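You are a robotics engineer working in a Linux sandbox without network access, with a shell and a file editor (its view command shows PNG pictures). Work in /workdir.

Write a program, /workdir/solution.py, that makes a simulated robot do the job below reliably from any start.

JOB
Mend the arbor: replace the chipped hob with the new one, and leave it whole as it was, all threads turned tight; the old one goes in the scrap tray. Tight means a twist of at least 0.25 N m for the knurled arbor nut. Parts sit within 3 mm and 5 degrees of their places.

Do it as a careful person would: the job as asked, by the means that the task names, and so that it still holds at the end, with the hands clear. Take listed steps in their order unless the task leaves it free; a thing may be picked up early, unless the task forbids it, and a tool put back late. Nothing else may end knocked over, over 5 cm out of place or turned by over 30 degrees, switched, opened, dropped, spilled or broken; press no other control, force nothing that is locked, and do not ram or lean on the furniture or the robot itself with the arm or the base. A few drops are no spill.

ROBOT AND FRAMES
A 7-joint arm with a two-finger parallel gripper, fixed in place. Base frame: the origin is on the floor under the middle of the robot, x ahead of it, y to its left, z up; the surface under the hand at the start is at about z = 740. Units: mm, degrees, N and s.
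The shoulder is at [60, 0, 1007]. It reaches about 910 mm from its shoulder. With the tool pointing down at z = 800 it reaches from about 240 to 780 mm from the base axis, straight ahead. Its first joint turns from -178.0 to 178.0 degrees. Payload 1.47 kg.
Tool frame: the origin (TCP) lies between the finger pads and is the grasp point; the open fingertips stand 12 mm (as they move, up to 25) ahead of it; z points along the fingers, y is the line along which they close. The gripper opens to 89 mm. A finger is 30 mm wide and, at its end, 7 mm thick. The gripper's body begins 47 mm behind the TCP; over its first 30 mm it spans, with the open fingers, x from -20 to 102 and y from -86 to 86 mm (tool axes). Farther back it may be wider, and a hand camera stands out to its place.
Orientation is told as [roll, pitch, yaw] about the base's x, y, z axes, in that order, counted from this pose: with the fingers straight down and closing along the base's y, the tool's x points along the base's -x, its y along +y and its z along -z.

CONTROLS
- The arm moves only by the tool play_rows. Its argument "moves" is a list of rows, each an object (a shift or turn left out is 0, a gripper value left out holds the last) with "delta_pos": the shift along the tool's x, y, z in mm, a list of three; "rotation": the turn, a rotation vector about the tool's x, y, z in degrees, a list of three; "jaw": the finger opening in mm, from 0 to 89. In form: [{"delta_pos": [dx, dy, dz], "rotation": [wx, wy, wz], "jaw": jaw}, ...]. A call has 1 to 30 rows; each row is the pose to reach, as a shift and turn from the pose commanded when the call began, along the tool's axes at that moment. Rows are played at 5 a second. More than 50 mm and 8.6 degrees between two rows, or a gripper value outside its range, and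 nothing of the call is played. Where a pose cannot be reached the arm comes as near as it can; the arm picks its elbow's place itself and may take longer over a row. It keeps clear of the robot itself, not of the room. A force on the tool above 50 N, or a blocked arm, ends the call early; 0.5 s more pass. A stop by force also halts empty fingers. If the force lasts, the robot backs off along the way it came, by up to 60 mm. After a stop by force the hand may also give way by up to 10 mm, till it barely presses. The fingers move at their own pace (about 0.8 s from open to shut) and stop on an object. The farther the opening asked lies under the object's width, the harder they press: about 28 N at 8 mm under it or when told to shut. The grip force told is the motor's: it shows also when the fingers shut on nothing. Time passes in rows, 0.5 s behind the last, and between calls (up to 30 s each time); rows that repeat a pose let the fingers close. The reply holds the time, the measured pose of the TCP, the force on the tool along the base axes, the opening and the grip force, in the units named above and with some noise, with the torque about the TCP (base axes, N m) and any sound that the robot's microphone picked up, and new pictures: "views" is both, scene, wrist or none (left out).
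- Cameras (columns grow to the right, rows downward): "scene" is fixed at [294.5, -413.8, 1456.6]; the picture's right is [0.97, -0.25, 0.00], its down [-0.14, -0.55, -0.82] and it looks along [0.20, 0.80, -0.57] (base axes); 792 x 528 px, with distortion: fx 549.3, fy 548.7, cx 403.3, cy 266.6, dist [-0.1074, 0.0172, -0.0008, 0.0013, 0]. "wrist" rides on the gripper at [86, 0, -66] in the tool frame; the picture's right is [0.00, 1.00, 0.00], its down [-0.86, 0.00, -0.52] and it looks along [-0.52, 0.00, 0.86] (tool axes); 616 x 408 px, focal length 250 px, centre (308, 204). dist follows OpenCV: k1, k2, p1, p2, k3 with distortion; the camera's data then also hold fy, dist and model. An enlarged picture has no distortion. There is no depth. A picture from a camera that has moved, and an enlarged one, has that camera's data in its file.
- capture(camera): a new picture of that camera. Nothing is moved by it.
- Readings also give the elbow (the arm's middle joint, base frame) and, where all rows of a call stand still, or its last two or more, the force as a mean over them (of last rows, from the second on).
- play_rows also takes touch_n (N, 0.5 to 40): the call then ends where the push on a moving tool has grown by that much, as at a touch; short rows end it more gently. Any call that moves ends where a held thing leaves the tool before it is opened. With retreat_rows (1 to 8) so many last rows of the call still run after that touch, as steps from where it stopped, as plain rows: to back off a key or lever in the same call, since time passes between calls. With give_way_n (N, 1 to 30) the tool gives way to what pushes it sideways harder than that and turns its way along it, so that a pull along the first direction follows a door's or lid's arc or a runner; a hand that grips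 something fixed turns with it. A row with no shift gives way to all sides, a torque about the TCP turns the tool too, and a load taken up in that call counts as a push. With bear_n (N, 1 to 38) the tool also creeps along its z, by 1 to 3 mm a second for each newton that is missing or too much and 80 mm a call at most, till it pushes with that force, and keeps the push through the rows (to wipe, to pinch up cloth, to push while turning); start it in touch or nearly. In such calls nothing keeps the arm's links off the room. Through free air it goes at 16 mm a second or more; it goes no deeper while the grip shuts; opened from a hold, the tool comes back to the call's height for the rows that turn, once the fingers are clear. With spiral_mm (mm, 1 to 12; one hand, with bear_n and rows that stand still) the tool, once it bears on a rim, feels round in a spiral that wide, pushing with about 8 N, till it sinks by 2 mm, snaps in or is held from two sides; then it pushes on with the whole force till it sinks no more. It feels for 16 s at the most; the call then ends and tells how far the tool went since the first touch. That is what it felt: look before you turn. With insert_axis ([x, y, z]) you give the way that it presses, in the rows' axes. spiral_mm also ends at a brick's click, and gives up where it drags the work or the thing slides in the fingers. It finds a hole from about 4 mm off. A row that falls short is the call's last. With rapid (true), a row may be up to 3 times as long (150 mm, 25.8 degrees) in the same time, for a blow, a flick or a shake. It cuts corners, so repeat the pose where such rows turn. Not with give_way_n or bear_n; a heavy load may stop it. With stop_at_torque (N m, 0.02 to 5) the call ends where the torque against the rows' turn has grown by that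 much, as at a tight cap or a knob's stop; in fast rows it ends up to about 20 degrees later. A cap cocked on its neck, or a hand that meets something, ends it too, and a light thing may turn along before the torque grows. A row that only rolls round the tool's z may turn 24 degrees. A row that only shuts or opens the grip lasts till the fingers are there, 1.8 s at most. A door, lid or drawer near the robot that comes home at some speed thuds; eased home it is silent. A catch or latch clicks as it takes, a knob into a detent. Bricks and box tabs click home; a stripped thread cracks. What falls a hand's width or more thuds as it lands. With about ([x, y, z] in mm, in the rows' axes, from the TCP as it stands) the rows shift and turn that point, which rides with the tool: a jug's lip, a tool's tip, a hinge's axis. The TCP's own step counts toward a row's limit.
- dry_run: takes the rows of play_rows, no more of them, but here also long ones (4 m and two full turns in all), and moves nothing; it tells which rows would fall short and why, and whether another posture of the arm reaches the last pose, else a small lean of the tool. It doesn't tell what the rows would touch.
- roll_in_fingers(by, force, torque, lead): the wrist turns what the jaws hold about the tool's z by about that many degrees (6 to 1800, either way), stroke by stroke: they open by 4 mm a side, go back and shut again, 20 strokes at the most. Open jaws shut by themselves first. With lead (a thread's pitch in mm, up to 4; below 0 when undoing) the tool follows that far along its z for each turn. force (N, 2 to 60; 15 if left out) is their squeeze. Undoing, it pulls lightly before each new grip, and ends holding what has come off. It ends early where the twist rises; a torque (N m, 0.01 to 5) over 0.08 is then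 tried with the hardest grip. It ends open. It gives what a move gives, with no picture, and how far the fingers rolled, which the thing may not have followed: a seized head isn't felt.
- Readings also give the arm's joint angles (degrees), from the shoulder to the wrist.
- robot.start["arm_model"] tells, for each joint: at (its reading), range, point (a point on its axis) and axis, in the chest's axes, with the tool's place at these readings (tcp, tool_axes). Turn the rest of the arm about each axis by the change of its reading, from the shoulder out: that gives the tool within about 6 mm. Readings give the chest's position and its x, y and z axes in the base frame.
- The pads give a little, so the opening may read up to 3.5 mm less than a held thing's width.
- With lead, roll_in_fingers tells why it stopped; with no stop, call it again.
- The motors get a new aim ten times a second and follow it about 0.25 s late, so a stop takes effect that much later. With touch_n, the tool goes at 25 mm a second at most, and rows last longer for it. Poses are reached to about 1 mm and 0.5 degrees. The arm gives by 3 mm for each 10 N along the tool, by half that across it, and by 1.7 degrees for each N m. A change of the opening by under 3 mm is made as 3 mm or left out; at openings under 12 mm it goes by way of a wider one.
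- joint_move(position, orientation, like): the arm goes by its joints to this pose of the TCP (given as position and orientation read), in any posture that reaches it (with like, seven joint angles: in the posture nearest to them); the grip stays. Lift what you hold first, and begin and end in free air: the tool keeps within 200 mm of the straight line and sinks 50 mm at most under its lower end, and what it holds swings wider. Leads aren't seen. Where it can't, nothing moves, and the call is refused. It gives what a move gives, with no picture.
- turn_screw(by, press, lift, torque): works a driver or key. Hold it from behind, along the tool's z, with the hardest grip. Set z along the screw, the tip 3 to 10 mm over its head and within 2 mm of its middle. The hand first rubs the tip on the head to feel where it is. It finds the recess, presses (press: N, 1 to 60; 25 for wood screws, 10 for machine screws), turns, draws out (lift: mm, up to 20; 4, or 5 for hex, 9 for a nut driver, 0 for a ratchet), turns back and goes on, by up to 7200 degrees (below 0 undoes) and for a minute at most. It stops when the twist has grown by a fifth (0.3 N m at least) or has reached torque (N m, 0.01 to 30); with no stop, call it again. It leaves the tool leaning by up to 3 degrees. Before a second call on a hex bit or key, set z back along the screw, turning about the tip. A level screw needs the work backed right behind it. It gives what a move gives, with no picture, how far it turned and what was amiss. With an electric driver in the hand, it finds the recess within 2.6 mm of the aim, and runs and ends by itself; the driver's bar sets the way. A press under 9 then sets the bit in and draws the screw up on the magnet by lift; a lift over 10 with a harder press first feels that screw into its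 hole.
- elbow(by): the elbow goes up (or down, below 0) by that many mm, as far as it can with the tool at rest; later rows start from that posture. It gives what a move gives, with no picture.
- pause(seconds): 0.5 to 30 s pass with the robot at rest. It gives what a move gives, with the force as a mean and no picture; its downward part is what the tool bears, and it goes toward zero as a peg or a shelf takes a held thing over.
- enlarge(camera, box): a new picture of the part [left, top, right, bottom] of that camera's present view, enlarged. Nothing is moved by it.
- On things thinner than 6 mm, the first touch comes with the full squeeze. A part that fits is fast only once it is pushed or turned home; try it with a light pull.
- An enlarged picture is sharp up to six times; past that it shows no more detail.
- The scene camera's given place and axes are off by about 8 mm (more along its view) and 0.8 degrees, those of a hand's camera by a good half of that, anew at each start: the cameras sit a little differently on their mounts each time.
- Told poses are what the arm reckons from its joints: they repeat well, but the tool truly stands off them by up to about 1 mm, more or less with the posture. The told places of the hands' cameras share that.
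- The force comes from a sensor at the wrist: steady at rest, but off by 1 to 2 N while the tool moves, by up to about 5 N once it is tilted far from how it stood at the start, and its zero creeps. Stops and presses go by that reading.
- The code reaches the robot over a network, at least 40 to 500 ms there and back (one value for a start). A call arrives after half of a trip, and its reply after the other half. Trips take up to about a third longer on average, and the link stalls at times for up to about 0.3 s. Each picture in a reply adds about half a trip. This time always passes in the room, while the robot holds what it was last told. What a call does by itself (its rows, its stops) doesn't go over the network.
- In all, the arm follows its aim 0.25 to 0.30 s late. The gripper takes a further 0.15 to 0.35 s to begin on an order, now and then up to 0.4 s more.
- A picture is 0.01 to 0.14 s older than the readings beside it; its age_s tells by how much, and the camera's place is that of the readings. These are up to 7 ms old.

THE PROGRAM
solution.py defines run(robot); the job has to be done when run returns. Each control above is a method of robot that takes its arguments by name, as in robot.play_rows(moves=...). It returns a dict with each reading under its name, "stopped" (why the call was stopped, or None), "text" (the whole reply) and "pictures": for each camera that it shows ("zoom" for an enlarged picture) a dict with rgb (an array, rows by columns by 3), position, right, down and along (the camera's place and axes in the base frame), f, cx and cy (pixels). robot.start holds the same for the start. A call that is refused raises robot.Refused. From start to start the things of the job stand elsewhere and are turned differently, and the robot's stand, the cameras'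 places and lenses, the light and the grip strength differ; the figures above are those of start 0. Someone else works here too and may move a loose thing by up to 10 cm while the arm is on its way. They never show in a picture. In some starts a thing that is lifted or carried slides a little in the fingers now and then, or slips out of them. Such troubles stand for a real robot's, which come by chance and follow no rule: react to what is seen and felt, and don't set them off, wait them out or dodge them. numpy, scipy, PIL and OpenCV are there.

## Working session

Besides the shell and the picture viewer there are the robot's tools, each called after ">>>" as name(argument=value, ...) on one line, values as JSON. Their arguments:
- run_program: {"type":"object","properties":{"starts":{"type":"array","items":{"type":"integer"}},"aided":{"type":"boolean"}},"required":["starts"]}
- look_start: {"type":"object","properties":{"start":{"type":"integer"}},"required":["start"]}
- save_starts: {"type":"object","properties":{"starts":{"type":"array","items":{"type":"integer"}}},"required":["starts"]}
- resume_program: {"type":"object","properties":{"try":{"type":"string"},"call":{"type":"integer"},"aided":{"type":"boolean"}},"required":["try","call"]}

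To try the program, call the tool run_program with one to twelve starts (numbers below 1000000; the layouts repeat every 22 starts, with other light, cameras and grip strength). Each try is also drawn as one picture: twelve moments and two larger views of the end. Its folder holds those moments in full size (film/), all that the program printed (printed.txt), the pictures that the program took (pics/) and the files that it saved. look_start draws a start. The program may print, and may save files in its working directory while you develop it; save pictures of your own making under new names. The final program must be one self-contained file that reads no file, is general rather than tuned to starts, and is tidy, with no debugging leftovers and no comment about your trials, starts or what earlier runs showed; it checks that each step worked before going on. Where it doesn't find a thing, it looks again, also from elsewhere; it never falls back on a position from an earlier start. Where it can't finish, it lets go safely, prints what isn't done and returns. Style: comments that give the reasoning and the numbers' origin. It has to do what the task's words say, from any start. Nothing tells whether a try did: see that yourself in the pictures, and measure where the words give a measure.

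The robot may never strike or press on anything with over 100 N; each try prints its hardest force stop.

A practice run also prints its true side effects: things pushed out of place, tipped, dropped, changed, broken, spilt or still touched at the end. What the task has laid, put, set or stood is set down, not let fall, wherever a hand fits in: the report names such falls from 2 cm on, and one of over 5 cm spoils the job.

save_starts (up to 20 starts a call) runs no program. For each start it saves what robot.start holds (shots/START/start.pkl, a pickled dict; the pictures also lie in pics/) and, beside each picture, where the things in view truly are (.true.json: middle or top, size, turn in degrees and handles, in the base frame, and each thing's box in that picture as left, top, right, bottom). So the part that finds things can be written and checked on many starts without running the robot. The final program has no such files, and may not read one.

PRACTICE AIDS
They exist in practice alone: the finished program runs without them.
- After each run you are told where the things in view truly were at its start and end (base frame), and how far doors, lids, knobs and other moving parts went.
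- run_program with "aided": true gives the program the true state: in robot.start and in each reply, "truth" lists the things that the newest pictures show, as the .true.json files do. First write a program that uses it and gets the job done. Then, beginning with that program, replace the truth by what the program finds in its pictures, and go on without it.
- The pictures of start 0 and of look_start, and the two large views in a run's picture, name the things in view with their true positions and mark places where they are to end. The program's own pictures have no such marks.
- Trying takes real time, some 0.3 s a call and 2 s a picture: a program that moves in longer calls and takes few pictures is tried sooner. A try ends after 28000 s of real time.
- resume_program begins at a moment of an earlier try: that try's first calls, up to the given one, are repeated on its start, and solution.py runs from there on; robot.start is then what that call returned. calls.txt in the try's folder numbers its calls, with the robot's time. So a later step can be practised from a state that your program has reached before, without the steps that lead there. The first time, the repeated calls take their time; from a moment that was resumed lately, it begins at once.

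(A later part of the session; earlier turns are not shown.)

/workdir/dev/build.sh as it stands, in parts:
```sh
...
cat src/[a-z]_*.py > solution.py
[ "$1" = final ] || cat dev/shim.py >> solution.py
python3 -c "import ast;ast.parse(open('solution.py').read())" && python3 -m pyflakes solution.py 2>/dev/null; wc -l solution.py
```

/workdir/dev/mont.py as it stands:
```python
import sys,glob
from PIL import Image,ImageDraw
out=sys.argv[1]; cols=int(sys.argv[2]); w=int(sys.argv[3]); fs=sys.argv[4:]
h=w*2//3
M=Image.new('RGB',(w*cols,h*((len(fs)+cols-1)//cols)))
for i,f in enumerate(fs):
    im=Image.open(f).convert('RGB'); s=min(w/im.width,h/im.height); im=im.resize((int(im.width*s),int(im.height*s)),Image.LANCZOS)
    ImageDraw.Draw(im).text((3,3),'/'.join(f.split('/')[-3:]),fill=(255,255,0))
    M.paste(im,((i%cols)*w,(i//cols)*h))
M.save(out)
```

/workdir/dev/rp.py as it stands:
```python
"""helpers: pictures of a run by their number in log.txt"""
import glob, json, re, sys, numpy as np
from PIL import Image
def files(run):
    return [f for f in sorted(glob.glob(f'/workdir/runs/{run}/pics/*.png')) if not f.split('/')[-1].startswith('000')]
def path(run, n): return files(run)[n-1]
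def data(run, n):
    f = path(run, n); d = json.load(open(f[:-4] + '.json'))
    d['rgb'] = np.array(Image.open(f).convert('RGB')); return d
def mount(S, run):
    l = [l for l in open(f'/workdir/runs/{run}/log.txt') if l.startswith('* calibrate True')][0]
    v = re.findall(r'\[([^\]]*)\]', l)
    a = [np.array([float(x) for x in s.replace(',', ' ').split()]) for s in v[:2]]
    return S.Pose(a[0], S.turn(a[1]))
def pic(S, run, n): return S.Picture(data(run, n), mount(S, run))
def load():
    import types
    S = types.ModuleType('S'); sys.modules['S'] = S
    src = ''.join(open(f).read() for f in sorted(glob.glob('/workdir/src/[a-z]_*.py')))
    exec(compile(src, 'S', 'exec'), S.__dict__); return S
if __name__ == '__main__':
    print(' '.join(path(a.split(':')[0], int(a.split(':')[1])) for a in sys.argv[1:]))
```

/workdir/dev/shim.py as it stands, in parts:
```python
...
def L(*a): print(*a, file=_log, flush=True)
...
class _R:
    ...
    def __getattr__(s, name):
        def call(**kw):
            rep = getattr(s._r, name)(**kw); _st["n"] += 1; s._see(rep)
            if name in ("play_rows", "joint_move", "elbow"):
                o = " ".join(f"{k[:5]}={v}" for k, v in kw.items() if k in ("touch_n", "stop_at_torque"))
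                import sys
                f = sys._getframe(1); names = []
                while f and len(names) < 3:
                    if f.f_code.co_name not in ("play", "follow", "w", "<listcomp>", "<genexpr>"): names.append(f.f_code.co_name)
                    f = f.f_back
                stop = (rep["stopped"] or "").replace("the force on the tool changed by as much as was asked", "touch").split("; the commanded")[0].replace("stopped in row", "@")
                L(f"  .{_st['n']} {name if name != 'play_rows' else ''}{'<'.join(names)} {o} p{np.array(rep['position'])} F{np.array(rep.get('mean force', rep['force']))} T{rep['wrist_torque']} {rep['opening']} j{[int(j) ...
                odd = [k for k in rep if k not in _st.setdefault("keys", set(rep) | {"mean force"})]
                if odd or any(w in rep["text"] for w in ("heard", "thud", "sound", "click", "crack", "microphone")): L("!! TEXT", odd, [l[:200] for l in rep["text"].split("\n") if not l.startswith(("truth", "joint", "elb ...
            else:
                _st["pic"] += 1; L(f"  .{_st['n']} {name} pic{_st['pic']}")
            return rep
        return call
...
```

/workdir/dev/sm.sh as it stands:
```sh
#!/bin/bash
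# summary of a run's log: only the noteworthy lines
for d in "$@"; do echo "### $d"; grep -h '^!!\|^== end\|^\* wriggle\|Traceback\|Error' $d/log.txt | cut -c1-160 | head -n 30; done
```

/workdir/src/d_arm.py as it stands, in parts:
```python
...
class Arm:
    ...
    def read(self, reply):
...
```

```bash
cd /workdir; dev/sm.sh runs/014* | cut -c1-250; for s in 1 10 12 15; do echo "#### $s"; grep -n "slipped" -B9 -A4 runs/014_start$s/log.txt | grep -v "best_match\|refine\|find_notch" | cut -c1-210;  grep -n "slipped" -A60 runs/014_start$s/log.txt | grep "^[0-9]*-\*" | head -4 | cut -c1-200; done
```

```text
### runs/014_start1
!! TEXT ["joints allow a turn about the tool's z of"] []
!! TEXT ["joints allow a turn about the tool's z of"] []
!! TEXT ["joints allow a turn about the tool's z of"] []
!! TEXT ["joints allow a turn about the tool's z of"] []
!! TEXT ["joints allow a turn about the tool's z of"] ['mean force: [0.08, 0.33, 0.15]']
!! TEXT ['out of reach, approached as far as the arm can'] ['out of reach, approached as far as the arm can: row 1']
!! TEXT ["joints allow a turn about the tool's z of"] []
!! TEXT ["joints allow a turn about the tool's z of"] []
!! TEXT ["joints allow a turn about the tool's z of"] []
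!! TEXT ["joints allow a turn about the tool's z of"] []
!! TEXT ["joints allow a turn about the tool's z of"] []
!! TEXT ["joints allow a turn about the tool's z of"] ['mean force: [-0.06, 0.29, -0.04]']
!! TEXT ["joints allow a turn about the tool's z of"] []
!! TEXT ["joints allow a turn about the tool's z of"] []
!! TEXT ["joints allow a turn about the tool's z of"] []
!! TEXT ["joints allow a turn about the tool's z of"] []
!! TEXT ["joints allow a turn about the tool's z of"] ['mean force: [-0.13, -0.32, 0.39]']
!! TEXT ["joints allow a turn about the tool's z of"] []
!! TEXT ["joints allow a turn about the tool's z of"] []
!! TEXT ["joints allow a turn about the tool's z of"] []
!! TEXT ["joints allow a turn about the tool's z of"] []
!! TEXT ["joints allow a turn about the tool's z of"] []
!! TEXT ["joints allow a turn about the tool's z of"] []
!! TEXT ["joints allow a turn about the tool's z of"] []
!! TEXT ["joints allow a turn about the tool's z of"] []
!! TEXT ["joints allow a turn about the tool's z of"] []
!! TEXT ["joints allow a turn about the tool's z of"] []
!! TEXT ["joints allow a turn about the tool's z of"] []
!! TEXT ["joints allow a turn about the tool's z of"] []
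!! TEXT ["joints allow a turn about the tool's z of"] []
### runs/014_start10
!! TEXT ["joints allow a turn about the tool's z of"] []
!! TEXT ["joints allow a turn about the tool's z of"] []
!! TEXT ["joints allow a turn about the tool's z of"] []
!! TEXT ["joints allow a turn about the tool's z of"] []
!! TEXT ["joints allow a turn about the tool's z of"] ['mean force: [-0.35, 0.03, 0.28]']
!! TEXT ["joints allow a turn about the tool's z of"] []
!! TEXT ["joints allow a turn about the tool's z of"] []
!! TEXT ["joints allow a turn about the tool's z of"] []
!! TEXT ["joints allow a turn about the tool's z of"] []
!! TEXT ["joints allow a turn about the tool's z of"] []
!! TEXT ["joints allow a turn about the tool's z of"] ['mean force: [-0.4, 0.11, 0.33]']
!! TEXT ["joints allow a turn about the tool's z of"] []
!! TEXT ["joints allow a turn about the tool's z of"] []
!! TEXT ["joints allow a turn about the tool's z of"] []
!! TEXT ["joints allow a turn about the tool's z of"] []
!! TEXT ["joints allow a turn about the tool's z of"] ['mean force: [-0.28, 0.02, 0.11]']
!! TEXT ["joints allow a turn about the tool's z of"] []
!! TEXT ["joints allow a turn about the tool's z of"] []
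!! TEXT ["joints allow a turn about the tool's z of"] []
!! TEXT ["joints allow a turn about the tool's z of"] []
!! TEXT ["joints allow a turn about the tool's z of"] []
!! TEXT ["joints allow a turn about the tool's z of"] []
!! TEXT ["joints allow a turn about the tool's z of"] []
!! TEXT ["joints allow a turn about the tool's z of"] []
!! TEXT ["joints allow a turn about the tool's z of"] []
!! TEXT ["joints allow a turn about the tool's z of"] []
!! TEXT ["joints allow a turn about the tool's z of"] []
!! TEXT ["joints allow a turn about the tool's z of"] []
!! TEXT ["joints allow a turn about the tool's z of"] []
!! TEXT ["joints allow a turn about the tool's z of"] []
### runs/014_start11
!! TEXT ["joints allow a turn about the tool's z of"] []
!! TEXT ["joints allow a turn about the tool's z of"] []
!! TEXT ["joints allow a turn about the tool's z of"] []
!! TEXT ["joints allow a turn about the tool's z of"] []
!! TEXT ["joints allow a turn about the tool's z of"] ['mean force: [-0.11, 0.02, -0.06]']
!! TEXT ["joints allow a turn about the tool's z of"] []
!! TEXT ["joints allow a turn about the tool's z of"] []
!! TEXT ["joints allow a turn about the tool's z of"] []
!! TEXT ["joints allow a turn about the tool's z of"] []
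!! TEXT ["joints allow a turn about the tool's z of"] []
!! TEXT ["joints allow a turn about the tool's z of"] ['mean force: [0.28, 0.24, 0.05]']
!! TEXT ["joints allow a turn about the tool's z of"] []
!! TEXT ["joints allow a turn about the tool's z of"] []
!! TEXT ["joints allow a turn about the tool's z of"] []
!! TEXT ["joints allow a turn about the tool's z of"] []
!! TEXT ["joints allow a turn about the tool's z of"] ['mean force: [0.25, -0.11, 0.15]']
!! TEXT ["joints allow a turn about the tool's z of"] []
!! TEXT ["joints allow a turn about the tool's z of"] []
!! TEXT ["joints allow a turn about the tool's z of"] []
!! TEXT ["joints allow a turn about the tool's z of"] []
!! TEXT ["joints allow a turn about the tool's z of"] []
!! TEXT ["joints allow a turn about the tool's z of"] []
!! TEXT ["joints allow a turn about the tool's z of"] []
!! TEXT ["joints allow a turn about the tool's z of"] []
!! TEXT ["joints allow a turn about the tool's z of"] []
!! TEXT ["joints allow a turn about the tool's z of"] []
!! TEXT ["joints allow a turn about the tool's z of"] []
!! TEXT ["joints allow a turn about the tool's z of"] []
!! TEXT ["joints allow a turn about the tool's z of"] []
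!! TEXT ["joints allow a turn about the tool's z of"] []
### runs/014_start12
!! TEXT ["joints allow a turn about the tool's z of"] []
!! TEXT ['out of reach, approached as far as the arm can'] ['out of reach, approached as far as the arm can: row 1']
!! TEXT ["joints allow a turn about the tool's z of"] []
!! TEXT ['out of reach, approached as far as the arm can'] ['out of reach, approached as far as the arm can: row 1']
!! TEXT ["joints allow a turn about the tool's z of"] []
!! TEXT ["joints allow a turn about the tool's z of"] []
!! TEXT ["joints allow a turn about the tool's z of"] ['mean force: [0.01, -0.11, 0.78]']
!! TEXT ["joints allow a turn about the tool's z of"] []
!! TEXT ["joints allow a turn about the tool's z of"] []
!! TEXT ["joints allow a turn about the tool's z of"] []
!! TEXT ["joints allow a turn about the tool's z of"] []
!! TEXT ["joints allow a turn about the tool's z of"] []
!! TEXT ["joints allow a turn about the tool's z of"] ['mean force: [0.22, -0.2, -0.55]']
!! TEXT ["joints allow a turn about the tool's z of"] []
!! TEXT ["joints allow a turn about the tool's z of"] []
!! TEXT ["joints allow a turn about the tool's z of"] []
!! TEXT ["joints allow a turn about the tool's z of"] []
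!! TEXT ["joints allow a turn about the tool's z of"] []
!! TEXT ["joints allow a turn about the tool's z of"] []
!! TEXT ["joints allow a turn about the tool's z of"] []
!! TEXT ["joints allow a turn about the tool's z of"] []
!! TEXT ["joints allow a turn about the tool's z of"] []
!! TEXT ["joints allow a turn about the tool's z of"] []
!! TEXT ["joints allow a turn about the tool's z of"] []
!! TEXT ["joints allow a turn about the tool's z of"] []
!! TEXT ["joints allow a turn about the tool's z of"] []
!! TEXT ["joints allow a turn about the tool's z of"] []
!! TEXT ["joints allow a turn about the tool's z of"] []
!! TEXT ["joints allow a turn about the tool's z of"] []
!! TEXT ["joints allow a turn about the tool's z of"] []
### runs/014_start13
!! TEXT ["joints allow a turn about the tool's z of"] []
!! TEXT ["joints allow a turn about the tool's z of"] []
!! TEXT ["joints allow a turn about the tool's z of"] []
!! TEXT ["joints allow a turn about the tool's z of"] []
!! TEXT ["joints allow a turn about the tool's z of"] ['mean force: [0.05, 0.41, -0.79]']
!! TEXT ["joints allow a turn about the tool's z of"] []
!! TEXT ["joints allow a turn about the tool's z of"] []
!! TEXT ["joints allow a turn about the tool's z of"] []
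!! TEXT ['out of reach, approached as far as the arm can'] ['out of reach, approached as far as the arm can: row 1']
!! TEXT ["joints allow a turn about the tool's z of"] []
!! TEXT ['out of reach, approached as far as the arm can'] ['out of reach, approached as far as the arm can: row 1']
!! TEXT ["joints allow a turn about the tool's z of"] []
!! TEXT ["joints allow a turn about the tool's z of"] ['mean force: [0.26, 0.28, 0.09]']
!! TEXT ['out of reach, approached as far as the arm can'] ['out of reach, approached as far as the arm can: row 1']
!! TEXT ["joints allow a turn about the tool's z of"] []
!! TEXT ["joints allow a turn about the tool's z of"] []
!! TEXT ["joints allow a turn about the tool's z of"] []
!! TEXT ["joints allow a turn about the tool's z of"] []
!! TEXT ["joints allow a turn about the tool's z of"] ['mean force: [-0.06, 0.13, 0.01]']
!! TEXT ["joints allow a turn about the tool's z of"] []
!! TEXT ["joints allow a turn about the tool's z of"] []
!! TEXT ["joints allow a turn about the tool's z of"] []
!! TEXT ["joints allow a turn about the tool's z of"] []
!! TEXT ["joints allow a turn about the tool's z of"] []
!! TEXT ["joints allow a turn about the tool's z of"] []
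!! TEXT ["joints allow a turn about the tool's z of"] []
!! TEXT ["joints allow a turn about the tool's z of"] []
!! TEXT ["joints allow a turn about the tool's z of"] []
!! TEXT ["joints allow a turn about the tool's z of"] []
!! TEXT ["joints allow a turn about the tool's z of"] []
### runs/014_start14
!! TEXT ["joints allow a turn about the tool's z of"] []
!! TEXT ["joints allow a turn about the tool's z of"] []
!! TEXT ["joints allow a turn about the tool's z of"] []
!! TEXT ["joints allow a turn about the tool's z of"] []
!! TEXT ["joints allow a turn about the tool's z of"] ['mean force: [0.08, -0.22, 0.0]']
!! TEXT ["joints allow a turn about the tool's z of"] []
!! TEXT ["joints allow a turn about the tool's z of"] []
!! TEXT ["joints allow a turn about the tool's z of"] []
!! TEXT ["joints allow a turn about the tool's z of"] []
!! TEXT ["joints allow a turn about the tool's z of"] []
!! TEXT ["joints allow a turn about the tool's z of"] ['mean force: [0.0, 0.21, 0.09]']
!! TEXT ["joints allow a turn about the tool's z of"] []
!! TEXT ["joints allow a turn about the tool's z of"] []
!! TEXT ["joints allow a turn about the tool's z of"] []
!! TEXT ["joints allow a turn about the tool's z of"] []
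!! TEXT ["joints allow a turn about the tool's z of"] ['mean force: [-0.07, 0.14, 0.43]']
!! TEXT ["joints allow a turn about the tool's z of"] []
!! TEXT ["joints allow a turn about the tool's z of"] []
!! TEXT ["joints allow a turn about the tool's z of"] []
!! TEXT ["joints allow a turn about the tool's z of"] []
!! TEXT ["joints allow a turn about the tool's z of"] []
!! TEXT ["joints allow a turn about the tool's z of"] []
!! TEXT ["joints allow a turn about the tool's z of"] []
!! TEXT ["joints allow a turn about the tool's z of"] []
!! TEXT ["joints allow a turn about the tool's z of"] []
!! TEXT ["joints allow a turn about the tool's z of"] []
!! TEXT ["joints allow a turn about the tool's z of"] []
!! TEXT ["joints allow a turn about the tool's z of"] []
!! TEXT ["joints allow a turn about the tool's z of"] []
!! TEXT ["joints allow a turn about the tool's z of"] []
### runs/014_start15
!! TEXT ["joints allow a turn about the tool's z of"] []
!! TEXT ["joints allow a turn about the tool's z of"] []
!! TEXT ["joints allow a turn about the tool's z of"] []
!! TEXT ["joints allow a turn about the tool's z of"] []
!! TEXT ["joints allow a turn about the tool's z of"] ['mean force: [0.41, -0.27, -0.19]']
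!! TEXT ["joints allow a turn about the tool's z of"] []
!! TEXT ["joints allow a turn about the tool's z of"] []
!! TEXT ["joints allow a turn about the tool's z of"] []
!! TEXT ["joints allow a turn about the tool's z of"] []
!! TEXT ["joints allow a turn about the tool's z of"] []
!! TEXT ["joints allow a turn about the tool's z of"] ['mean force: [0.48, 0.72, -0.69]']
!! TEXT ["joints allow a turn about the tool's z of"] []
!! TEXT ["joints allow a turn about the tool's z of"] []
!! TEXT ["joints allow a turn about the tool's z of"] []
!! TEXT ["joints allow a turn about the tool's z of"] []
!! TEXT ["joints allow a turn about the tool's z of"] []
!! TEXT ["joints allow a turn about the tool's z of"] []
!! TEXT ["joints allow a turn about the tool's z of"] []
!! TEXT ["joints allow a turn about the tool's z of"] []
!! TEXT ["joints allow a turn about the tool's z of"] []
!! TEXT ["joints allow a turn about the tool's z of"] []
!! TEXT ["joints allow a turn about the tool's z of"] []
!! TEXT ["joints allow a turn about the tool's z of"] []
!! TEXT ["joints allow a turn about the tool's z of"] []
!! TEXT ["joints allow a turn about the tool's z of"] []
!! TEXT ["joints allow a turn about the tool's z of"] []
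!! TEXT ["joints allow a turn about the tool's z of"] []
!! TEXT ["joints allow a turn about the tool's z of"] []
!! TEXT ["joints allow a turn about the tool's z of"] []
!! TEXT ["joints allow a turn about the tool's z of"] []
### runs/014_start2
!! TEXT ["joints allow a turn about the tool's z of"] []
!! TEXT ["joints allow a turn about the tool's z of"] []
!! TEXT ["joints allow a turn about the tool's z of"] []
!! TEXT ["joints allow a turn about the tool's z of"] []
!! TEXT ["joints allow a turn about the tool's z of"] ['mean force: [0.18, -0.2, -0.05]']
!! TEXT ['out of reach, approached as far as the arm can'] ['out of reach, approached as far as the arm can: row 1']
!! TEXT ["joints allow a turn about the tool's z of"] []
!! TEXT ["joints allow a turn about the tool's z of"] []
!! TEXT ["joints allow a turn about the tool's z of"] []
!! TEXT ["joints allow a turn about the tool's z of"] []
!! TEXT ["joints allow a turn about the tool's z of"] []
!! TEXT ["joints allow a turn about the tool's z of"] ['mean force: [0.55, -0.09, -0.28]']
!! TEXT ["joints allow a turn about the tool's z of"] []
!! TEXT ["joints allow a turn about the tool's z of"] []
!! TEXT ["joints allow a turn about the tool's z of"] []
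!! TEXT ["joints allow a turn about the tool's z of"] []
!! TEXT ["joints allow a turn about the tool's z of"] []
!! TEXT ["joints allow a turn about the tool's z of"] []
!! TEXT ["joints allow a turn about the tool's z of"] []
!! TEXT ["joints allow a turn about the tool's z of"] []
!! TEXT ["joints allow a turn about the tool's z of"] []
!! TEXT ["joints allow a turn about the tool's z of"] []
!! TEXT ["joints allow a turn about the tool's z of"] []
!! TEXT ["joints allow a turn about the tool's z of"] []
!! TEXT ["joints allow a turn about the tool's z of"] []
!! TEXT ["joints allow a turn about the tool's z of"] []
!! TEXT ["joints allow a turn about the tool's z of"] []
!! TEXT ["joints allow a turn about the tool's z of"] []
!! TEXT ["joints allow a turn about the tool's z of"] []
!! TEXT ["joints allow a turn about the tool's z of"] []
### runs/014_start4
!! TEXT ["joints allow a turn about the tool's z of"] []
!! TEXT ["joints allow a turn about the tool's z of"] []
!! TEXT ["joints allow a turn about the tool's z of"] []
!! TEXT ["joints allow a turn about the tool's z of"] []
!! TEXT ["joints allow a turn about the tool's z of"] ['mean force: [0.18, -0.4, 0.17]']
!! TEXT ['out of reach, approached as far as the arm can'] ['out of reach, approached as far as the arm can: row 1']
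!! TEXT ["joints allow a turn about the tool's z of"] []
!! TEXT ["joints allow a turn about the tool's z of"] []
!! TEXT ["joints allow a turn about the tool's z of"] []
!! TEXT ['out of reach, approached as far as the arm can'] ['out of reach, approached as far as the arm can: row 1']
!! TEXT ["joints allow a turn about the tool's z of"] []
!! TEXT ["joints allow a turn about the tool's z of"] []
!! TEXT ["joints allow a turn about the tool's z of"] ['mean force: [0.0, -0.2, -0.14]']
!! TEXT ["joints allow a turn about the tool's z of"] []
!! TEXT ["joints allow a turn about the tool's z of"] []
!! TEXT ["joints allow a turn about the tool's z of"] []
!! TEXT ["joints allow a turn about the tool's z of"] []
!! TEXT ["joints allow a turn about the tool's z of"] ['mean force: [0.13, -0.13, 0.07]']
!! TEXT ["joints allow a turn about the tool's z of"] []
!! TEXT ["joints allow a turn about the tool's z of"] []
!! TEXT ["joints allow a turn about the tool's z of"] []
!! TEXT ["joints allow a turn about the tool's z of"] []
!! TEXT ["joints allow a turn about the tool's z of"] []
!! TEXT ["joints allow a turn about the tool's z of"] []
!! TEXT ["joints allow a turn about the tool's z of"] []
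!! TEXT ["joints allow a turn about the tool's z of"] []
!! TEXT ["joints allow a turn about the tool's z of"] []
!! TEXT ["joints allow a turn about the tool's z of"] []
!! TEXT ["joints allow a turn about the tool's z of"] []
!! TEXT ["joints allow a turn about the tool's z of"] []
### runs/014_start5
!! TEXT ["joints allow a turn about the tool's z of"] []
!! TEXT ["joints allow a turn about the tool's z of"] []
!! TEXT ["joints allow a turn about the tool's z of"] []
!! TEXT ["joints allow a turn about the tool's z of"] []
!! TEXT ["joints allow a turn about the tool's z of"] ['mean force: [-0.35, 1.33, -1.42]']
!! TEXT ["joints allow a turn about the tool's z of"] []
!! TEXT ["joints allow a turn about the tool's z of"] []
!! TEXT ["joints allow a turn about the tool's z of"] []
!! TEXT ["joints allow a turn about the tool's z of"] []
!! TEXT ["joints allow a turn about the tool's z of"] []
!! TEXT ["joints allow a turn about the tool's z of"] ['mean force: [0.1, 0.99, 0.65]']
!! TEXT ["joints allow a turn about the tool's z of"] []
!! TEXT ["joints allow a turn about the tool's z of"] []
!! TEXT ["joints allow a turn about the tool's z of"] []
!! TEXT ["joints allow a turn about the tool's z of"] []
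!! TEXT ["joints allow a turn about the tool's z of"] []
!! TEXT ["joints allow a turn about the tool's z of"] []
!! TEXT ["joints allow a turn about the tool's z of"] []
!! TEXT ["joints allow a turn about the tool's z of"] []
!! TEXT ["joints allow a turn about the tool's z of"] []
!! TEXT ["joints allow a turn about the tool's z of"] []
!! TEXT ["joints allow a turn about the tool's z of"] []
!! TEXT ["joints allow a turn about the tool's z of"] []
!! TEXT ["joints allow a turn about the tool's z of"] []
!! TEXT ["joints allow a turn about the tool's z of"] []
!! TEXT ["joints allow a turn about the tool's z of"] []
!! TEXT ["joints allow a turn about the tool's z of"] []
!! TEXT ["joints allow a turn about the tool's z of"] []
!! TEXT ["joints allow a turn about the tool's z of"] []
!! TEXT ["joints allow a turn about the tool's z of"] []
### runs/014_start7
!! TEXT ["joints allow a turn about the tool's z of"] []
!! TEXT ['out of reach, approached as far as the arm can'] ['out of reach, approached as far as the arm can: row 1']
!! TEXT ["joints allow a turn about the tool's z of"] []
!! TEXT ['out of reach, approached as far as the arm can'] ['out of reach, approached as far as the arm can: row 1']
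!! TEXT ["joints allow a turn about the tool's z of"] []
!! TEXT ["joints allow a turn about the tool's z of"] []
!! TEXT ["joints allow a turn about the tool's z of"] ['mean force: [-0.28, -0.13, 0.91]']
!! TEXT ["joints allow a turn about the tool's z of"] []
!! TEXT ["joints allow a turn about the tool's z of"] []
!! TEXT ["joints allow a turn about the tool's z of"] []
!! TEXT ['out of reach, approached as far as the arm can'] ['out of reach, approached as far as the arm can: row 1']
!! TEXT ["joints allow a turn about the tool's z of"] []
!! TEXT ["joints allow a turn about the tool's z of"] []
!! TEXT ["joints allow a turn about the tool's z of"] ['mean force: [-0.31, 0.29, -0.32]']
!! TEXT ["joints allow a turn about the tool's z of"] []
!! TEXT ["joints allow a turn about the tool's z of"] []
!! TEXT ["joints allow a turn about the tool's z of"] []
!! TEXT ["joints allow a turn about the tool's z of"] []
!! TEXT ["joints allow a turn about the tool's z of"] ['mean force: [-0.01, 0.35, -0.21]']
!! TEXT ["joints allow a turn about the tool's z of"] []
!! TEXT ["joints allow a turn about the tool's z of"] []
!! TEXT ["joints allow a turn about the tool's z of"] []
!! TEXT ["joints allow a turn about the tool's z of"] []
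!! TEXT ["joints allow a turn about the tool's z of"] []
!! TEXT ["joints allow a turn about the tool's z of"] []
!! TEXT ["joints allow a turn about the tool's z of"] []
!! TEXT ["joints allow a turn about the tool's z of"] []
!! TEXT ["joints allow a turn about the tool's z of"] []
!! TEXT ["joints allow a turn about the tool's z of"] []
!! TEXT ["joints allow a turn about the tool's z of"] []
### runs/014_start8
!! TEXT ["joints allow a turn about the tool's z of"] []
!! TEXT ["joints allow a turn about the tool's z of"] []
!! TEXT ["joints allow a turn about the tool's z of"] []
!! TEXT ["joints allow a turn about the tool's z of"] []
!! TEXT ["joints allow a turn about the tool's z of"] ['mean force: [0.64, 0.1, -0.25]']
!! TEXT ["joints allow a turn about the tool's z of"] []
!! TEXT ["joints allow a turn about the tool's z of"] []
!! TEXT ["joints allow a turn about the tool's z of"] []
!! TEXT ["joints allow a turn about the tool's z of"] []
!! TEXT ["joints allow a turn about the tool's z of"] []
!! TEXT ["joints allow a turn about the tool's z of"] ['mean force: [-0.15, 0.25, -0.68]']
!! TEXT ["joints allow a turn about the tool's z of"] []
!! TEXT ["joints allow a turn about the tool's z of"] []
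!! TEXT ["joints allow a turn about the tool's z of"] []
!! TEXT ["joints allow a turn about the tool's z of"] []
!! TEXT ["joints allow a turn about the tool's z of"] ['mean force: [0.14, 0.12, -0.21]']
!! TEXT ["joints allow a turn about the tool's z of"] []
!! TEXT ["joints allow a turn about the tool's z of"] []
!! TEXT ["joints allow a turn about the tool's z of"] []
!! TEXT ["joints allow a turn about the tool's z of"] []
!! TEXT ["joints allow a turn about the tool's z of"] []
!! TEXT ["joints allow a turn about the tool's z of"] []
!! TEXT ["joints allow a turn about the tool's z of"] []
!! TEXT ["joints allow a turn about the tool's z of"] []
!! TEXT ["joints allow a turn about the tool's z of"] []
!! TEXT ["joints allow a turn about the tool's z of"] []
!! TEXT ["joints allow a turn about the tool's z of"] []
!! TEXT ["joints allow a turn about the tool's z of"] []
!! TEXT ["joints allow a turn about the tool's z of"] []
!! TEXT ["joints allow a turn about the tool's z of"] []
#### 1
628-!! TEXT ["joints allow a turn about the tool's z of"] []
629-  .267 feel<reach<pick touch=3 p[ 472.1 -352.1  775.1] F[0.3 0.  0.4] T[0.01, 0.06, -0.01] 57.5 j[-36, 29, -4, 111, 3, 38, -1] t421 
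630-!! TEXT ["joints allow a turn about the tool's z of"] []
631-  .268 move<settle<reach  p[ 472.1 -352.2  775.4] F[0.3 0.  0.4] T[0.01, 0.05, -0.02] 57.5 j[-36, 29, -4, 111, 3, 38, -1] t422 
632-!! TEXT ["joints allow a turn about the tool's z of"] []
633-  .269 set_jaws<close_on<grasp  p[ 472.1 -352.2  775.4] F[ 0.2 -0.1  0.5] T[-0.01, 0.08, -0.01] 35.7 j[-36, 29, -4, 111, 3, 38, -1] t424 
634-!! TEXT ["joints allow a turn about the tool's z of"] ['mean force: [0.18, -0.12, 0.45]']
635-  .270 fly<pick<fetch  p[ 472.5 -351.8  850.3] F[0.3 0.2 0.5] T[-0.02, 0.06, -0.01] 25.6 j[-35, 21, -5, 109, 2, 48, 0] t425 @ 3: the held thing left the tool
636-!! TEXT ["joints allow a turn about the tool's z of", 'stopped in row 3'] ['stopped in row 3: the held thing left the tool; the commanded pose is now the measured one']
637:!! long ring: it slipped out of the fingers; looking again
638-== free_hand long ring call 270
639-  .271 set_jaws<free_hand<mend  p[ 472.5 -351.8  850.4] F[0.2 0.4 0.5] T[-0.06, 0.05, -0.01] 55.6 j[-35, 21, -5, 109, 2, 48, 0] t426 
640-!! TEXT ["joints allow a turn about the tool's z of"] ['mean force: [0.22, 0.36, 0.49]']
641-  .272 straighten<free_hand<mend  p[ 472.3 -351.9 1079.6] F[0.5 0.  0. ] T[0.01, 0.09, -0.02] 55.6 j[-34, 12, -6, 82, 1, 84, 0] t428 
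657-* inspect long ring [ 472.5 -351.8  762. ] truth ([493.0, -379.0, 751.0], 160.0, 0)
673-* inspect long ring [ 416. -344.  768.] truth ([493.0, -379.0, 751.0], 160.0, 0)
689-* inspect long ring [ 416. -344.  768.] truth ([493.0, -379.0, 751.0], 160.0, 0)
#### 10
309-!! TEXT ["joints allow a turn about the tool's z of"] []
310-* slid long ring 941.0 944.8
311-  .137 enlarge pic25
315-* load long ring shift [0. 0. 0.] turn [0. 0. 0.] p[609.2  65.9 966.8] lean 0.0 err[-0.8 -0.1 30.8] yaw7.1 tilt 4
316-  .138 fly<travel<look_from  p[608.9  65.9 982.9] F[-0.5 -0.4 -0.2] T[0.07, -0.07, 0.03] 25.9 j[-2, 15, 10, 95, -2, 69, 1] t213 @ 1: the held thing left the tool
317-!! TEXT ["joints allow a turn about the tool's z of", 'stopped in row 1'] ['stopped in row 1: the held thing left the tool; the commanded pose is now the measured one']
318:!! long ring: it slipped out of the fingers; looking again
319-== free_hand long ring call 138
320-  .139 set_jaws<free_hand<mend  p[608.9  66.  982.9] F[-0.5 -0.3 -0.1] T[0.07, -0.07, 0.02] 56.0 j[-2, 15, 10, 95, -2, 69, 1] t215 
321-!! TEXT ["joints allow a turn about the tool's z of"] ['mean force: [-0.47, -0.32, -0.14]']
322-  .140 straighten<free_hand<mend  p[ 608.5   65.9 1080.2] F[-0.5 -0.1 -0.1] T[0.03, -0.07, 0.02] 56.0 j[-1, 15, 10, 79, -2, 85, 1] t216 
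333-* arbor [608.6  66.1 936. ] 175.1 [([609.0, 66.0, 838.0], 175.0)]
344-* on_arbor long ring p[608.6  66.1 937. ] lean 0.0 err[-1.4  0.1  1. ] yaw7.1 tilt 4
345-* grip long ring [array([  6.9, 552.6, 979.5,   0. ,  -0. ,   0.2])] 0.0
366-* wriggle long ring 1 914.9
#### 12
262-!! TEXT ["joints allow a turn about the tool's z of"] []
263-  .116 fly<travel<look_from  p[295.4 361.9 995.5] F[ 0.4  0.  -4.4] T[0.02, 0.05, 0.02] 47.1 j[34, -23, 21, 140, 13, 42, -10] t188 
264-!! TEXT ["joints allow a turn about the tool's z of"] []
265-  .117 capture pic21
266-* spot bush [344. 436. 740.]
267-  .118 elbowfly<travel<set_down  p[295.7 361.9 995.5] F[ 0.6 -0.2 -4.2] T[0.03, 0.08, 0.03] 47.1 j[34, -23, 21, 140, 13, 42, -10] t190 
268-!! TEXT ['out of reach, approached as far as the arm can'] ['out of reach, approached as far as the arm can: row 1']
269-  .119 fly<travel<set_down  p[344.  434.8 845.3] F[ 0.1  0.1 -0.4] T[-0.02, 0.01, 0.0] 38.0 j[33, 19, 25, 115, -11, 47, 5] t191 @ 6: the held thing left the tool
270-!! TEXT ["joints allow a turn about the tool's z of", 'heard', 'stopped in row 6'] ['heard: thud', 'stopped in row 6: the held thing left the tool; the commanded pose is now the measured one']
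271:!! bush: it slipped out of the fingers; looking again
272-== free_hand bush call 119
273-  .120 set_jaws<free_hand<mend  p[343.9 434.9 845.3] F[ 0.1 -0.2 -0.1] T[0.0, 0.02, 0.01] 67.6 j[33, 19, 25, 115, -11, 47, 5] t193 
274-!! TEXT ["joints allow a turn about the tool's z of"] ['mean force: [0.13, -0.16, -0.1]']
275-  .121 straighten<free_hand<mend  p[ 343.8  433.9 1079.5] F[ 0.5 -0.3 -0.3] T[0.03, 0.06, 0.0] 67.6 j[31, 8, 28, 89, -4, 82, 0] t195 
291-* inspect bush [344.  434.8 770. ] truth ([313.0, 421.0, 755.0], -2.0, 180)
306-* inspect bush [316. 420. 776.] p[314.  420.9 769.3] lean 0.0 err[ 1.  -0.1 -0.7] yaw-0.4 tilt 180
307-* grip bush [array([ 58.9, 491.6, 768.3,   0. ,   0. ,   2.8])] 0.0
#### 15
880-!! TEXT ["joints allow a turn about the tool's z of"] []
881-  .367 feel<reach<pick touch=3 p[ 462.8 -164.3  765.9] F[ 0.2 -0.3  0. ] T[0.05, 0.01, -0.01] 58.1 j[-15, 15, -6, 136, 3, 28, 0] t540 
882-!! TEXT ["joints allow a turn about the tool's z of"] []
883-  .368 move<settle<reach  p[ 463.1 -164.6  766.1] F[ 0.2 -0.1  0.4] T[0.04, 0.01, -0.01] 58.1 j[-15, 15, -6, 136, 3, 28, 0] t542 
884-!! TEXT ["joints allow a turn about the tool's z of"] ['mean force: [0.16, -0.14, 0.42]']
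885-  .369 set_jaws<close_on<grasp  p[ 463.1 -164.5  766.1] F[ 0.2 -0.1  0.4] T[0.04, 0.01, 0.0] 35.5 j[-15, 15, -6, 136, 3, 28, 0] t543 
886-!! TEXT ["joints allow a turn about the tool's z of"] ['mean force: [0.17, -0.12, 0.41]']
887-  .370 fly<pick<fetch  p[ 462.9 -164.6  850.2] F[ 0.3 -0.2  0. ] T[0.05, 0.04, -0.02] 25.9 j[-15, 3, -7, 133, 0, 42, 1] t544 @ 4: the held thing left the tool
888-!! TEXT ["joints allow a turn about the tool's z of", 'stopped in row 4'] ['stopped in row 4: the held thing left the tool; the commanded pose is now the measured one']
889:!! medium ring: it slipped out of the fingers; looking again
890-== free_hand medium ring call 370
891-  .371 set_jaws<free_hand<mend  p[ 463.  -164.5  850.1] F[ 0.4 -0.2  0.2] T[0.02, 0.06, -0.02] 55.9 j[-15, 3, -7, 133, 0, 42, 1] t546 
892-!! TEXT ["joints allow a turn about the tool's z of"] ['mean force: [0.38, -0.21, 0.18]']
893-  .372 straighten<free_hand<mend  p[ 462.6 -164.  1079.6] F[0.5 0.  0.2] T[0.0, 0.05, -0.01] 55.9 j[-14, -8, -6, 107, -1, 80, 2] t548 
909-* inspect medium ring [ 462.9 -164.6  756. ] truth ([424.0, -152.0, 748.0], 115.0, 0)
932-* inspect medium ring [ 424. -150.  762.] p[ 422.6 -151.2  756.3] lean 0.0 err[-1.4  0.8  0.3] yaw-0.3 tilt 0
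933-* grip medium ring [array([-22.6, 392.8, 766.8,  -0. ,   0. ,   1.4]), array([-47.8, 507.5, 970.5,   0. ,  -0. ,   4.3])] 0.0
```

```bash
cd /workdir; python3 - <<'EOF'
s=open('dev/shim.py').read()
a=s.index("                odd = [k"); b=s.index("            else:\n                _st[\"pic\"]")
s=s[:a]+'''                if "heard" in rep: L("!! heard", rep["heard"])
'''+s[b:]
open('dev/shim.py','w').write(s)
EOF
sed -i '/^!! TEXT/{/heard/!d}' runs/014*/log.txt; dev/sm.sh runs/014* | cut -c1-110; for s in 11 12; do echo "#### $s"; grep -n "== refit new hob" -A200 runs/014_start$s/log.txt | grep "capture\|\* \|refine\|notch" | cut -c1-150 | head -24; done;  grep -n "slipped" -A200 runs/014_start1/log.txt | grep "capture\|\* " | cut -c1-150 | head
```

```text
### runs/014_start1
!! long ring: it slipped out of the fingers; looking again
!! Stopped: the long ring was not found.
!! Not done: refit the long ring, refit the bush, refit the medium ring, refit the nut
== end calls 314 pics 69 cpu 34
### runs/014_start10
!! long ring: it slipped out of the fingers; looking again
* wriggle long ring 1 914.9
* wriggle done True 922.3
!! bush: the fingers missed it; looking again
!! The arbor is whole again with the new hob, and the old one is in the scrap tray.
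== end calls 468 pics 89 cpu 21
### runs/014_start11
!! Stopped: the new hob was not found.
!! Not done: refit the new hob, refit the long ring, refit the bush, refit the medium ring, refit the nut
== end calls 246 pics 50 cpu 28
### runs/014_start12
!! TEXT ["joints allow a turn about the tool's z of", 'heard', 'stopped in row 6'] ['heard: thud', 'stopped in
!! bush: it slipped out of the fingers; looking again
!! Stopped: the new hob was not found.
!! Not done: refit the new hob, refit the long ring, refit the bush, refit the medium ring, refit the nut
== end calls 276 pics 59 cpu 36
### runs/014_start13
!! The arbor is whole again with the new hob, and the old one is in the scrap tray.
== end calls 496 pics 90 cpu 20
### runs/014_start14
!! The arbor is whole again with the new hob, and the old one is in the scrap tray.
== end calls 424 pics 80 cpu 18
### runs/014_start15
* wriggle bush 1 879.4
* wriggle done True 887.3
!! medium ring: it slipped out of the fingers; looking again
!! medium ring: something is in the fingers' way; looking again
!! The arbor is whole again with the new hob, and the old one is in the scrap tray.
== end calls 504 pics 91 cpu 24
### runs/014_start2
!! The arbor is whole again with the new hob, and the old one is in the scrap tray.
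== end calls 446 pics 84 cpu 18
### runs/014_start4
!! The arbor is whole again with the new hob, and the old one is in the scrap tray.
== end calls 467 pics 95 cpu 40
### runs/014_start5
!! nut: the fingers missed it; looking again
!! The arbor is whole again with the new hob, and the old one is in the scrap tray.
== end calls 467 pics 89 cpu 24
### runs/014_start7
* wriggle new hob -1 922.5
* wriggle done True 919.1
* wriggle new hob -1 914.6
* wriggle done True 911.7
* wriggle new hob -1 911.4
* wriggle done True 908.6
* wriggle bush -1 916.2
* wriggle done True 912.7
* wriggle bush -1 911.7
* wriggle done True 908.4
!! The arbor is whole again with the new hob, and the old one is in the scrap tray.
== end calls 521 pics 91 cpu 31
### runs/014_start8
!! The arbor is whole again with the new hob, and the old one is in the scrap tray.
== end calls 444 pics 82 cpu 22
#### 11
287-  .199 capture pic35
297-    refine [512.1 217.  773.9] lean1.0 yaw0.0 0.39
300-    refine [516.4 212.2 791.5] lean24.2 yaw-2.6 0.31
301-* inspect new hob [513.2 213.9 786. ] truth ([319.0, 552.0, 772.0], 171.0, 0)
303-  .208 capture pic38
312-    refine [512.1 216.8 775.7] lean3.0 yaw0.0 0.35
315-    refine [512.1 216.5 773.1] lean24.3 yaw2.4 0.36
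316-* inspect new hob [515. 213. 786.] truth ([319.0, 552.0, 772.0], 171.0, 0)
320-  .218 capture pic41
327-    refine [512.2 216.4 774.7] lean2.0 yaw0.0 0.38
330-    refine [515.1 212.2 786.5] lean24.8 yaw-0.2 0.35
331-* inspect new hob [514. 214. 786.] truth ([319.0, 552.0, 772.0], 171.0, 0)
335-  .226 capture pic44
343-    refine [513.3 215.9 777.6] lean3.3 yaw-0.0 0.35
346-    refine [513.8 211.  789.8] lean24.7 yaw-1.9 0.30
347-* inspect new hob [512. 214. 786.] truth ([319.0, 552.0, 772.0], 171.0, 0)
351-  .235 capture pic47
359-    refine [511.7 216.8 773.8] lean0.9 yaw0.0 0.39
362-    refine [516.  212.2 790.1] lean24.8 yaw-2.5 0.33
363-* inspect new hob [516. 214. 786.] truth ([319.0, 552.0, 772.0], 171.0, 0)
367-  .244 capture pic50
#### 12
337-  .224 capture pic42
344-    refine [431.4 109.6 774.7] lean0.8 yaw-0.0 0.37
347-    refine [431.8 107.  783.2] lean11.1 yaw0.5 0.27
348-* inspect new hob [436. 102. 786.] truth ([580.0, 504.0, 772.0], -145.0, 0)
350-  .230 capture pic45
357-    refine [431.1 108.  775.7] lean1.9 yaw0.0 0.35
360-    refine [431.2 107.8 773.6] lean25.2 yaw2.4 0.38
361-* inspect new hob [439. 109. 786.] truth ([580.0, 504.0, 772.0], -145.0, 0)
364-  .237 capture pic48
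373-    refine [431.7 109.6 774.5] lean0.7 yaw0.0 0.37
376-    refine [432.1 110.2 774.4] lean9.5 yaw-0.6 0.35
377-* inspect new hob [434. 102. 786.] truth ([580.0, 504.0, 772.0], -145.0, 0)
381-  .247 capture pic51
390-    refine [431.2 109.9 775.2] lean1.9 yaw0.0 0.38
393-    refine [432.8 107.5 782.8] lean13.3 yaw0.0 0.30
394-* inspect new hob [437.2  99.3 786. ] truth ([580.0, 504.0, 772.0], -145.0, 0)
398-  .257 capture pic54
407-    refine [432.  109.6 775.2] lean1.3 yaw0.0 0.41
410-    refine [432.3 110.  774.8] lean8.0 yaw-0.4 0.33
411-* inspect new hob [433.6 101.7 786. ] truth ([580.0, 504.0, 772.0], -145.0, 0)
414-  .266 capture pic57
424-    refine [431.7 110.1 776.1] lean2.4 yaw0.0 0.37
427-    refine [432.6 109.9 777.4] lean10.5 yaw-0.5 0.31
428-* inspect new hob [436.5  96.7 786. ] truth ([580.0, 504.0, 772.0], -145.0, 0)
437-* inspect long ring [ 472.5 -351.8  762. ] truth ([493.0, -379.0, 751.0], 160.0, 0)
439-  .279 capture pic56
450-* inspect long ring [ 416. -344.  768.] truth ([493.0, -379.0, 751.0], 160.0, 0)
452-  .285 capture pic59
463-* inspect long ring [ 416. -344.  768.] truth ([493.0, -379.0, 751.0], 160.0, 0)
466-  .292 capture pic62
478-* inspect long ring [ 422. -336.  768.] truth ([493.0, -379.0, 751.0], 160.0, 0)
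481-  .300 capture pic65
493-* inspect long ring [ 410. -350.  768.] truth ([493.0, -379.0, 751.0], 160.0, 0)
496-  .308 capture pic68
```

```bash
cd /workdir; python3 dev/mont.py /tmp/m.png 3 616 $(python3 dev/rp.py 014_start11:35 014_start11:47 014_start12:42 014_start12:54 014_start1:56 014_start1:59)
```

```text
(no output)
```

View /tmp/m.png

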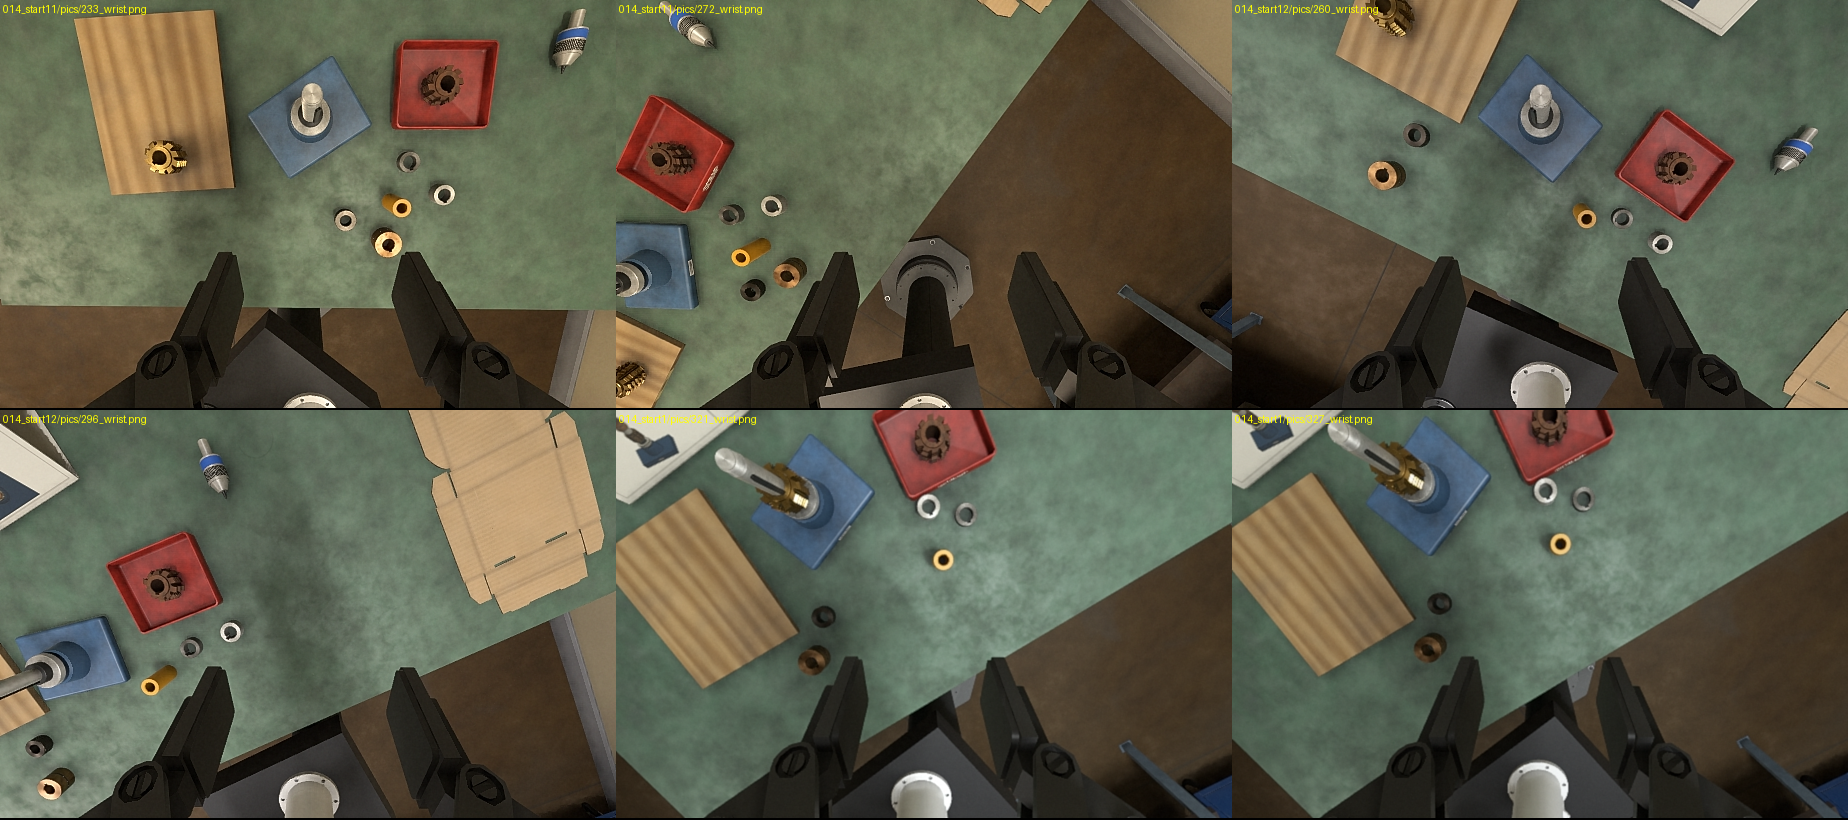

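```bash
cd /workdir; grep -h "missed it" -B22 runs/014_start5/log.txt runs/014_start10/log.txt | grep "==\|\* insp"| cut -c1-150;  grep -h "missed it" -A70 runs/014_start5/log.txt runs/014_start10/log.txt | grep "\* insp"| cut -c1-150; grep "slipped" -A60 runs/014_start12/log.txt | grep "enlarge" | head -5;  grep "== refit new hob" -A60 runs/014_start8/log.txt | grep "enlarge" | head -5; grep -n "inspect nut" -B12 runs/014_start8/log.txt | grep enlarge;  grep "slipped" -A60 runs/013_start15/log.txt | grep "enlarge" | head -5
```

```text
== refit nut call 372
* inspect nut [ 500.2 -192.1  759.3] p[ 499.9 -192.   759.9] lean 0.0 err[-0.1  0.  -0.1] yaw170.0 tilt 0
* inspect bush [ 439.6 -103.7  769.6] p[ 440.  -103.3  770. ] lean 0.0 err[-0.   0.7  0. ] yaw0.2 tilt 0
* inspect nut [ 499.9 -191.7  760. ] truth ([518.0, -111.0, 750.0], -172.0, 0)
* inspect nut [ 604. -242.  766.] truth ([518.0, -111.0, 750.0], -172.0, 0)
* inspect nut [ 513.3 -114.1  766. ] p[ 517.9 -111.3  759.7] lean 0.0 err[-0.1 -0.3 -0.3] yaw172.0 tilt 0
* inspect bush [ 439.4 -104.   770. ] truth ([380.0, -86.0, 755.0], 148.0, 0)
* inspect bush [382. -80. 776.] p[380.2 -85.3 770.3] lean 0.0 err[0.2 0.7 0.3] yaw1.9 tilt 0
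  .124 enlarge pic22
  .126 enlarge pic23
  .130 enlarge pic25
  .132 enlarge pic26
  .142 enlarge pic27
  .204 enlarge pic35
  .206 enlarge pic36
  .211 enlarge pic38
  .213 enlarge pic39
  .222 enlarge pic40
30-  .18 enlarge pic8
32-  .20 enlarge pic9
618-  .376 enlarge pic73
624-  .380 enlarge pic74
626-  .382 enlarge pic75
668-  .404 enlarge pic79
670-  .406 enlarge pic80
709-  .440 enlarge pic81
711-  .442 enlarge pic82
  .120 enlarge pic22
  .122 enlarge pic23
  .126 enlarge pic25
  .128 enlarge pic26
  .130 enlarge pic27
```

```bash
cd /workdir; python3 dev/mont.py /tmp/m.png 3 616 $(python3 dev/rp.py 014_start12:20 014_start12:25 014_start12:27 014_start8:38 014_start8:39 014_start8:40 014_start8:74 013_start15:25 013_start15:26)
```

```text
(no output)
```

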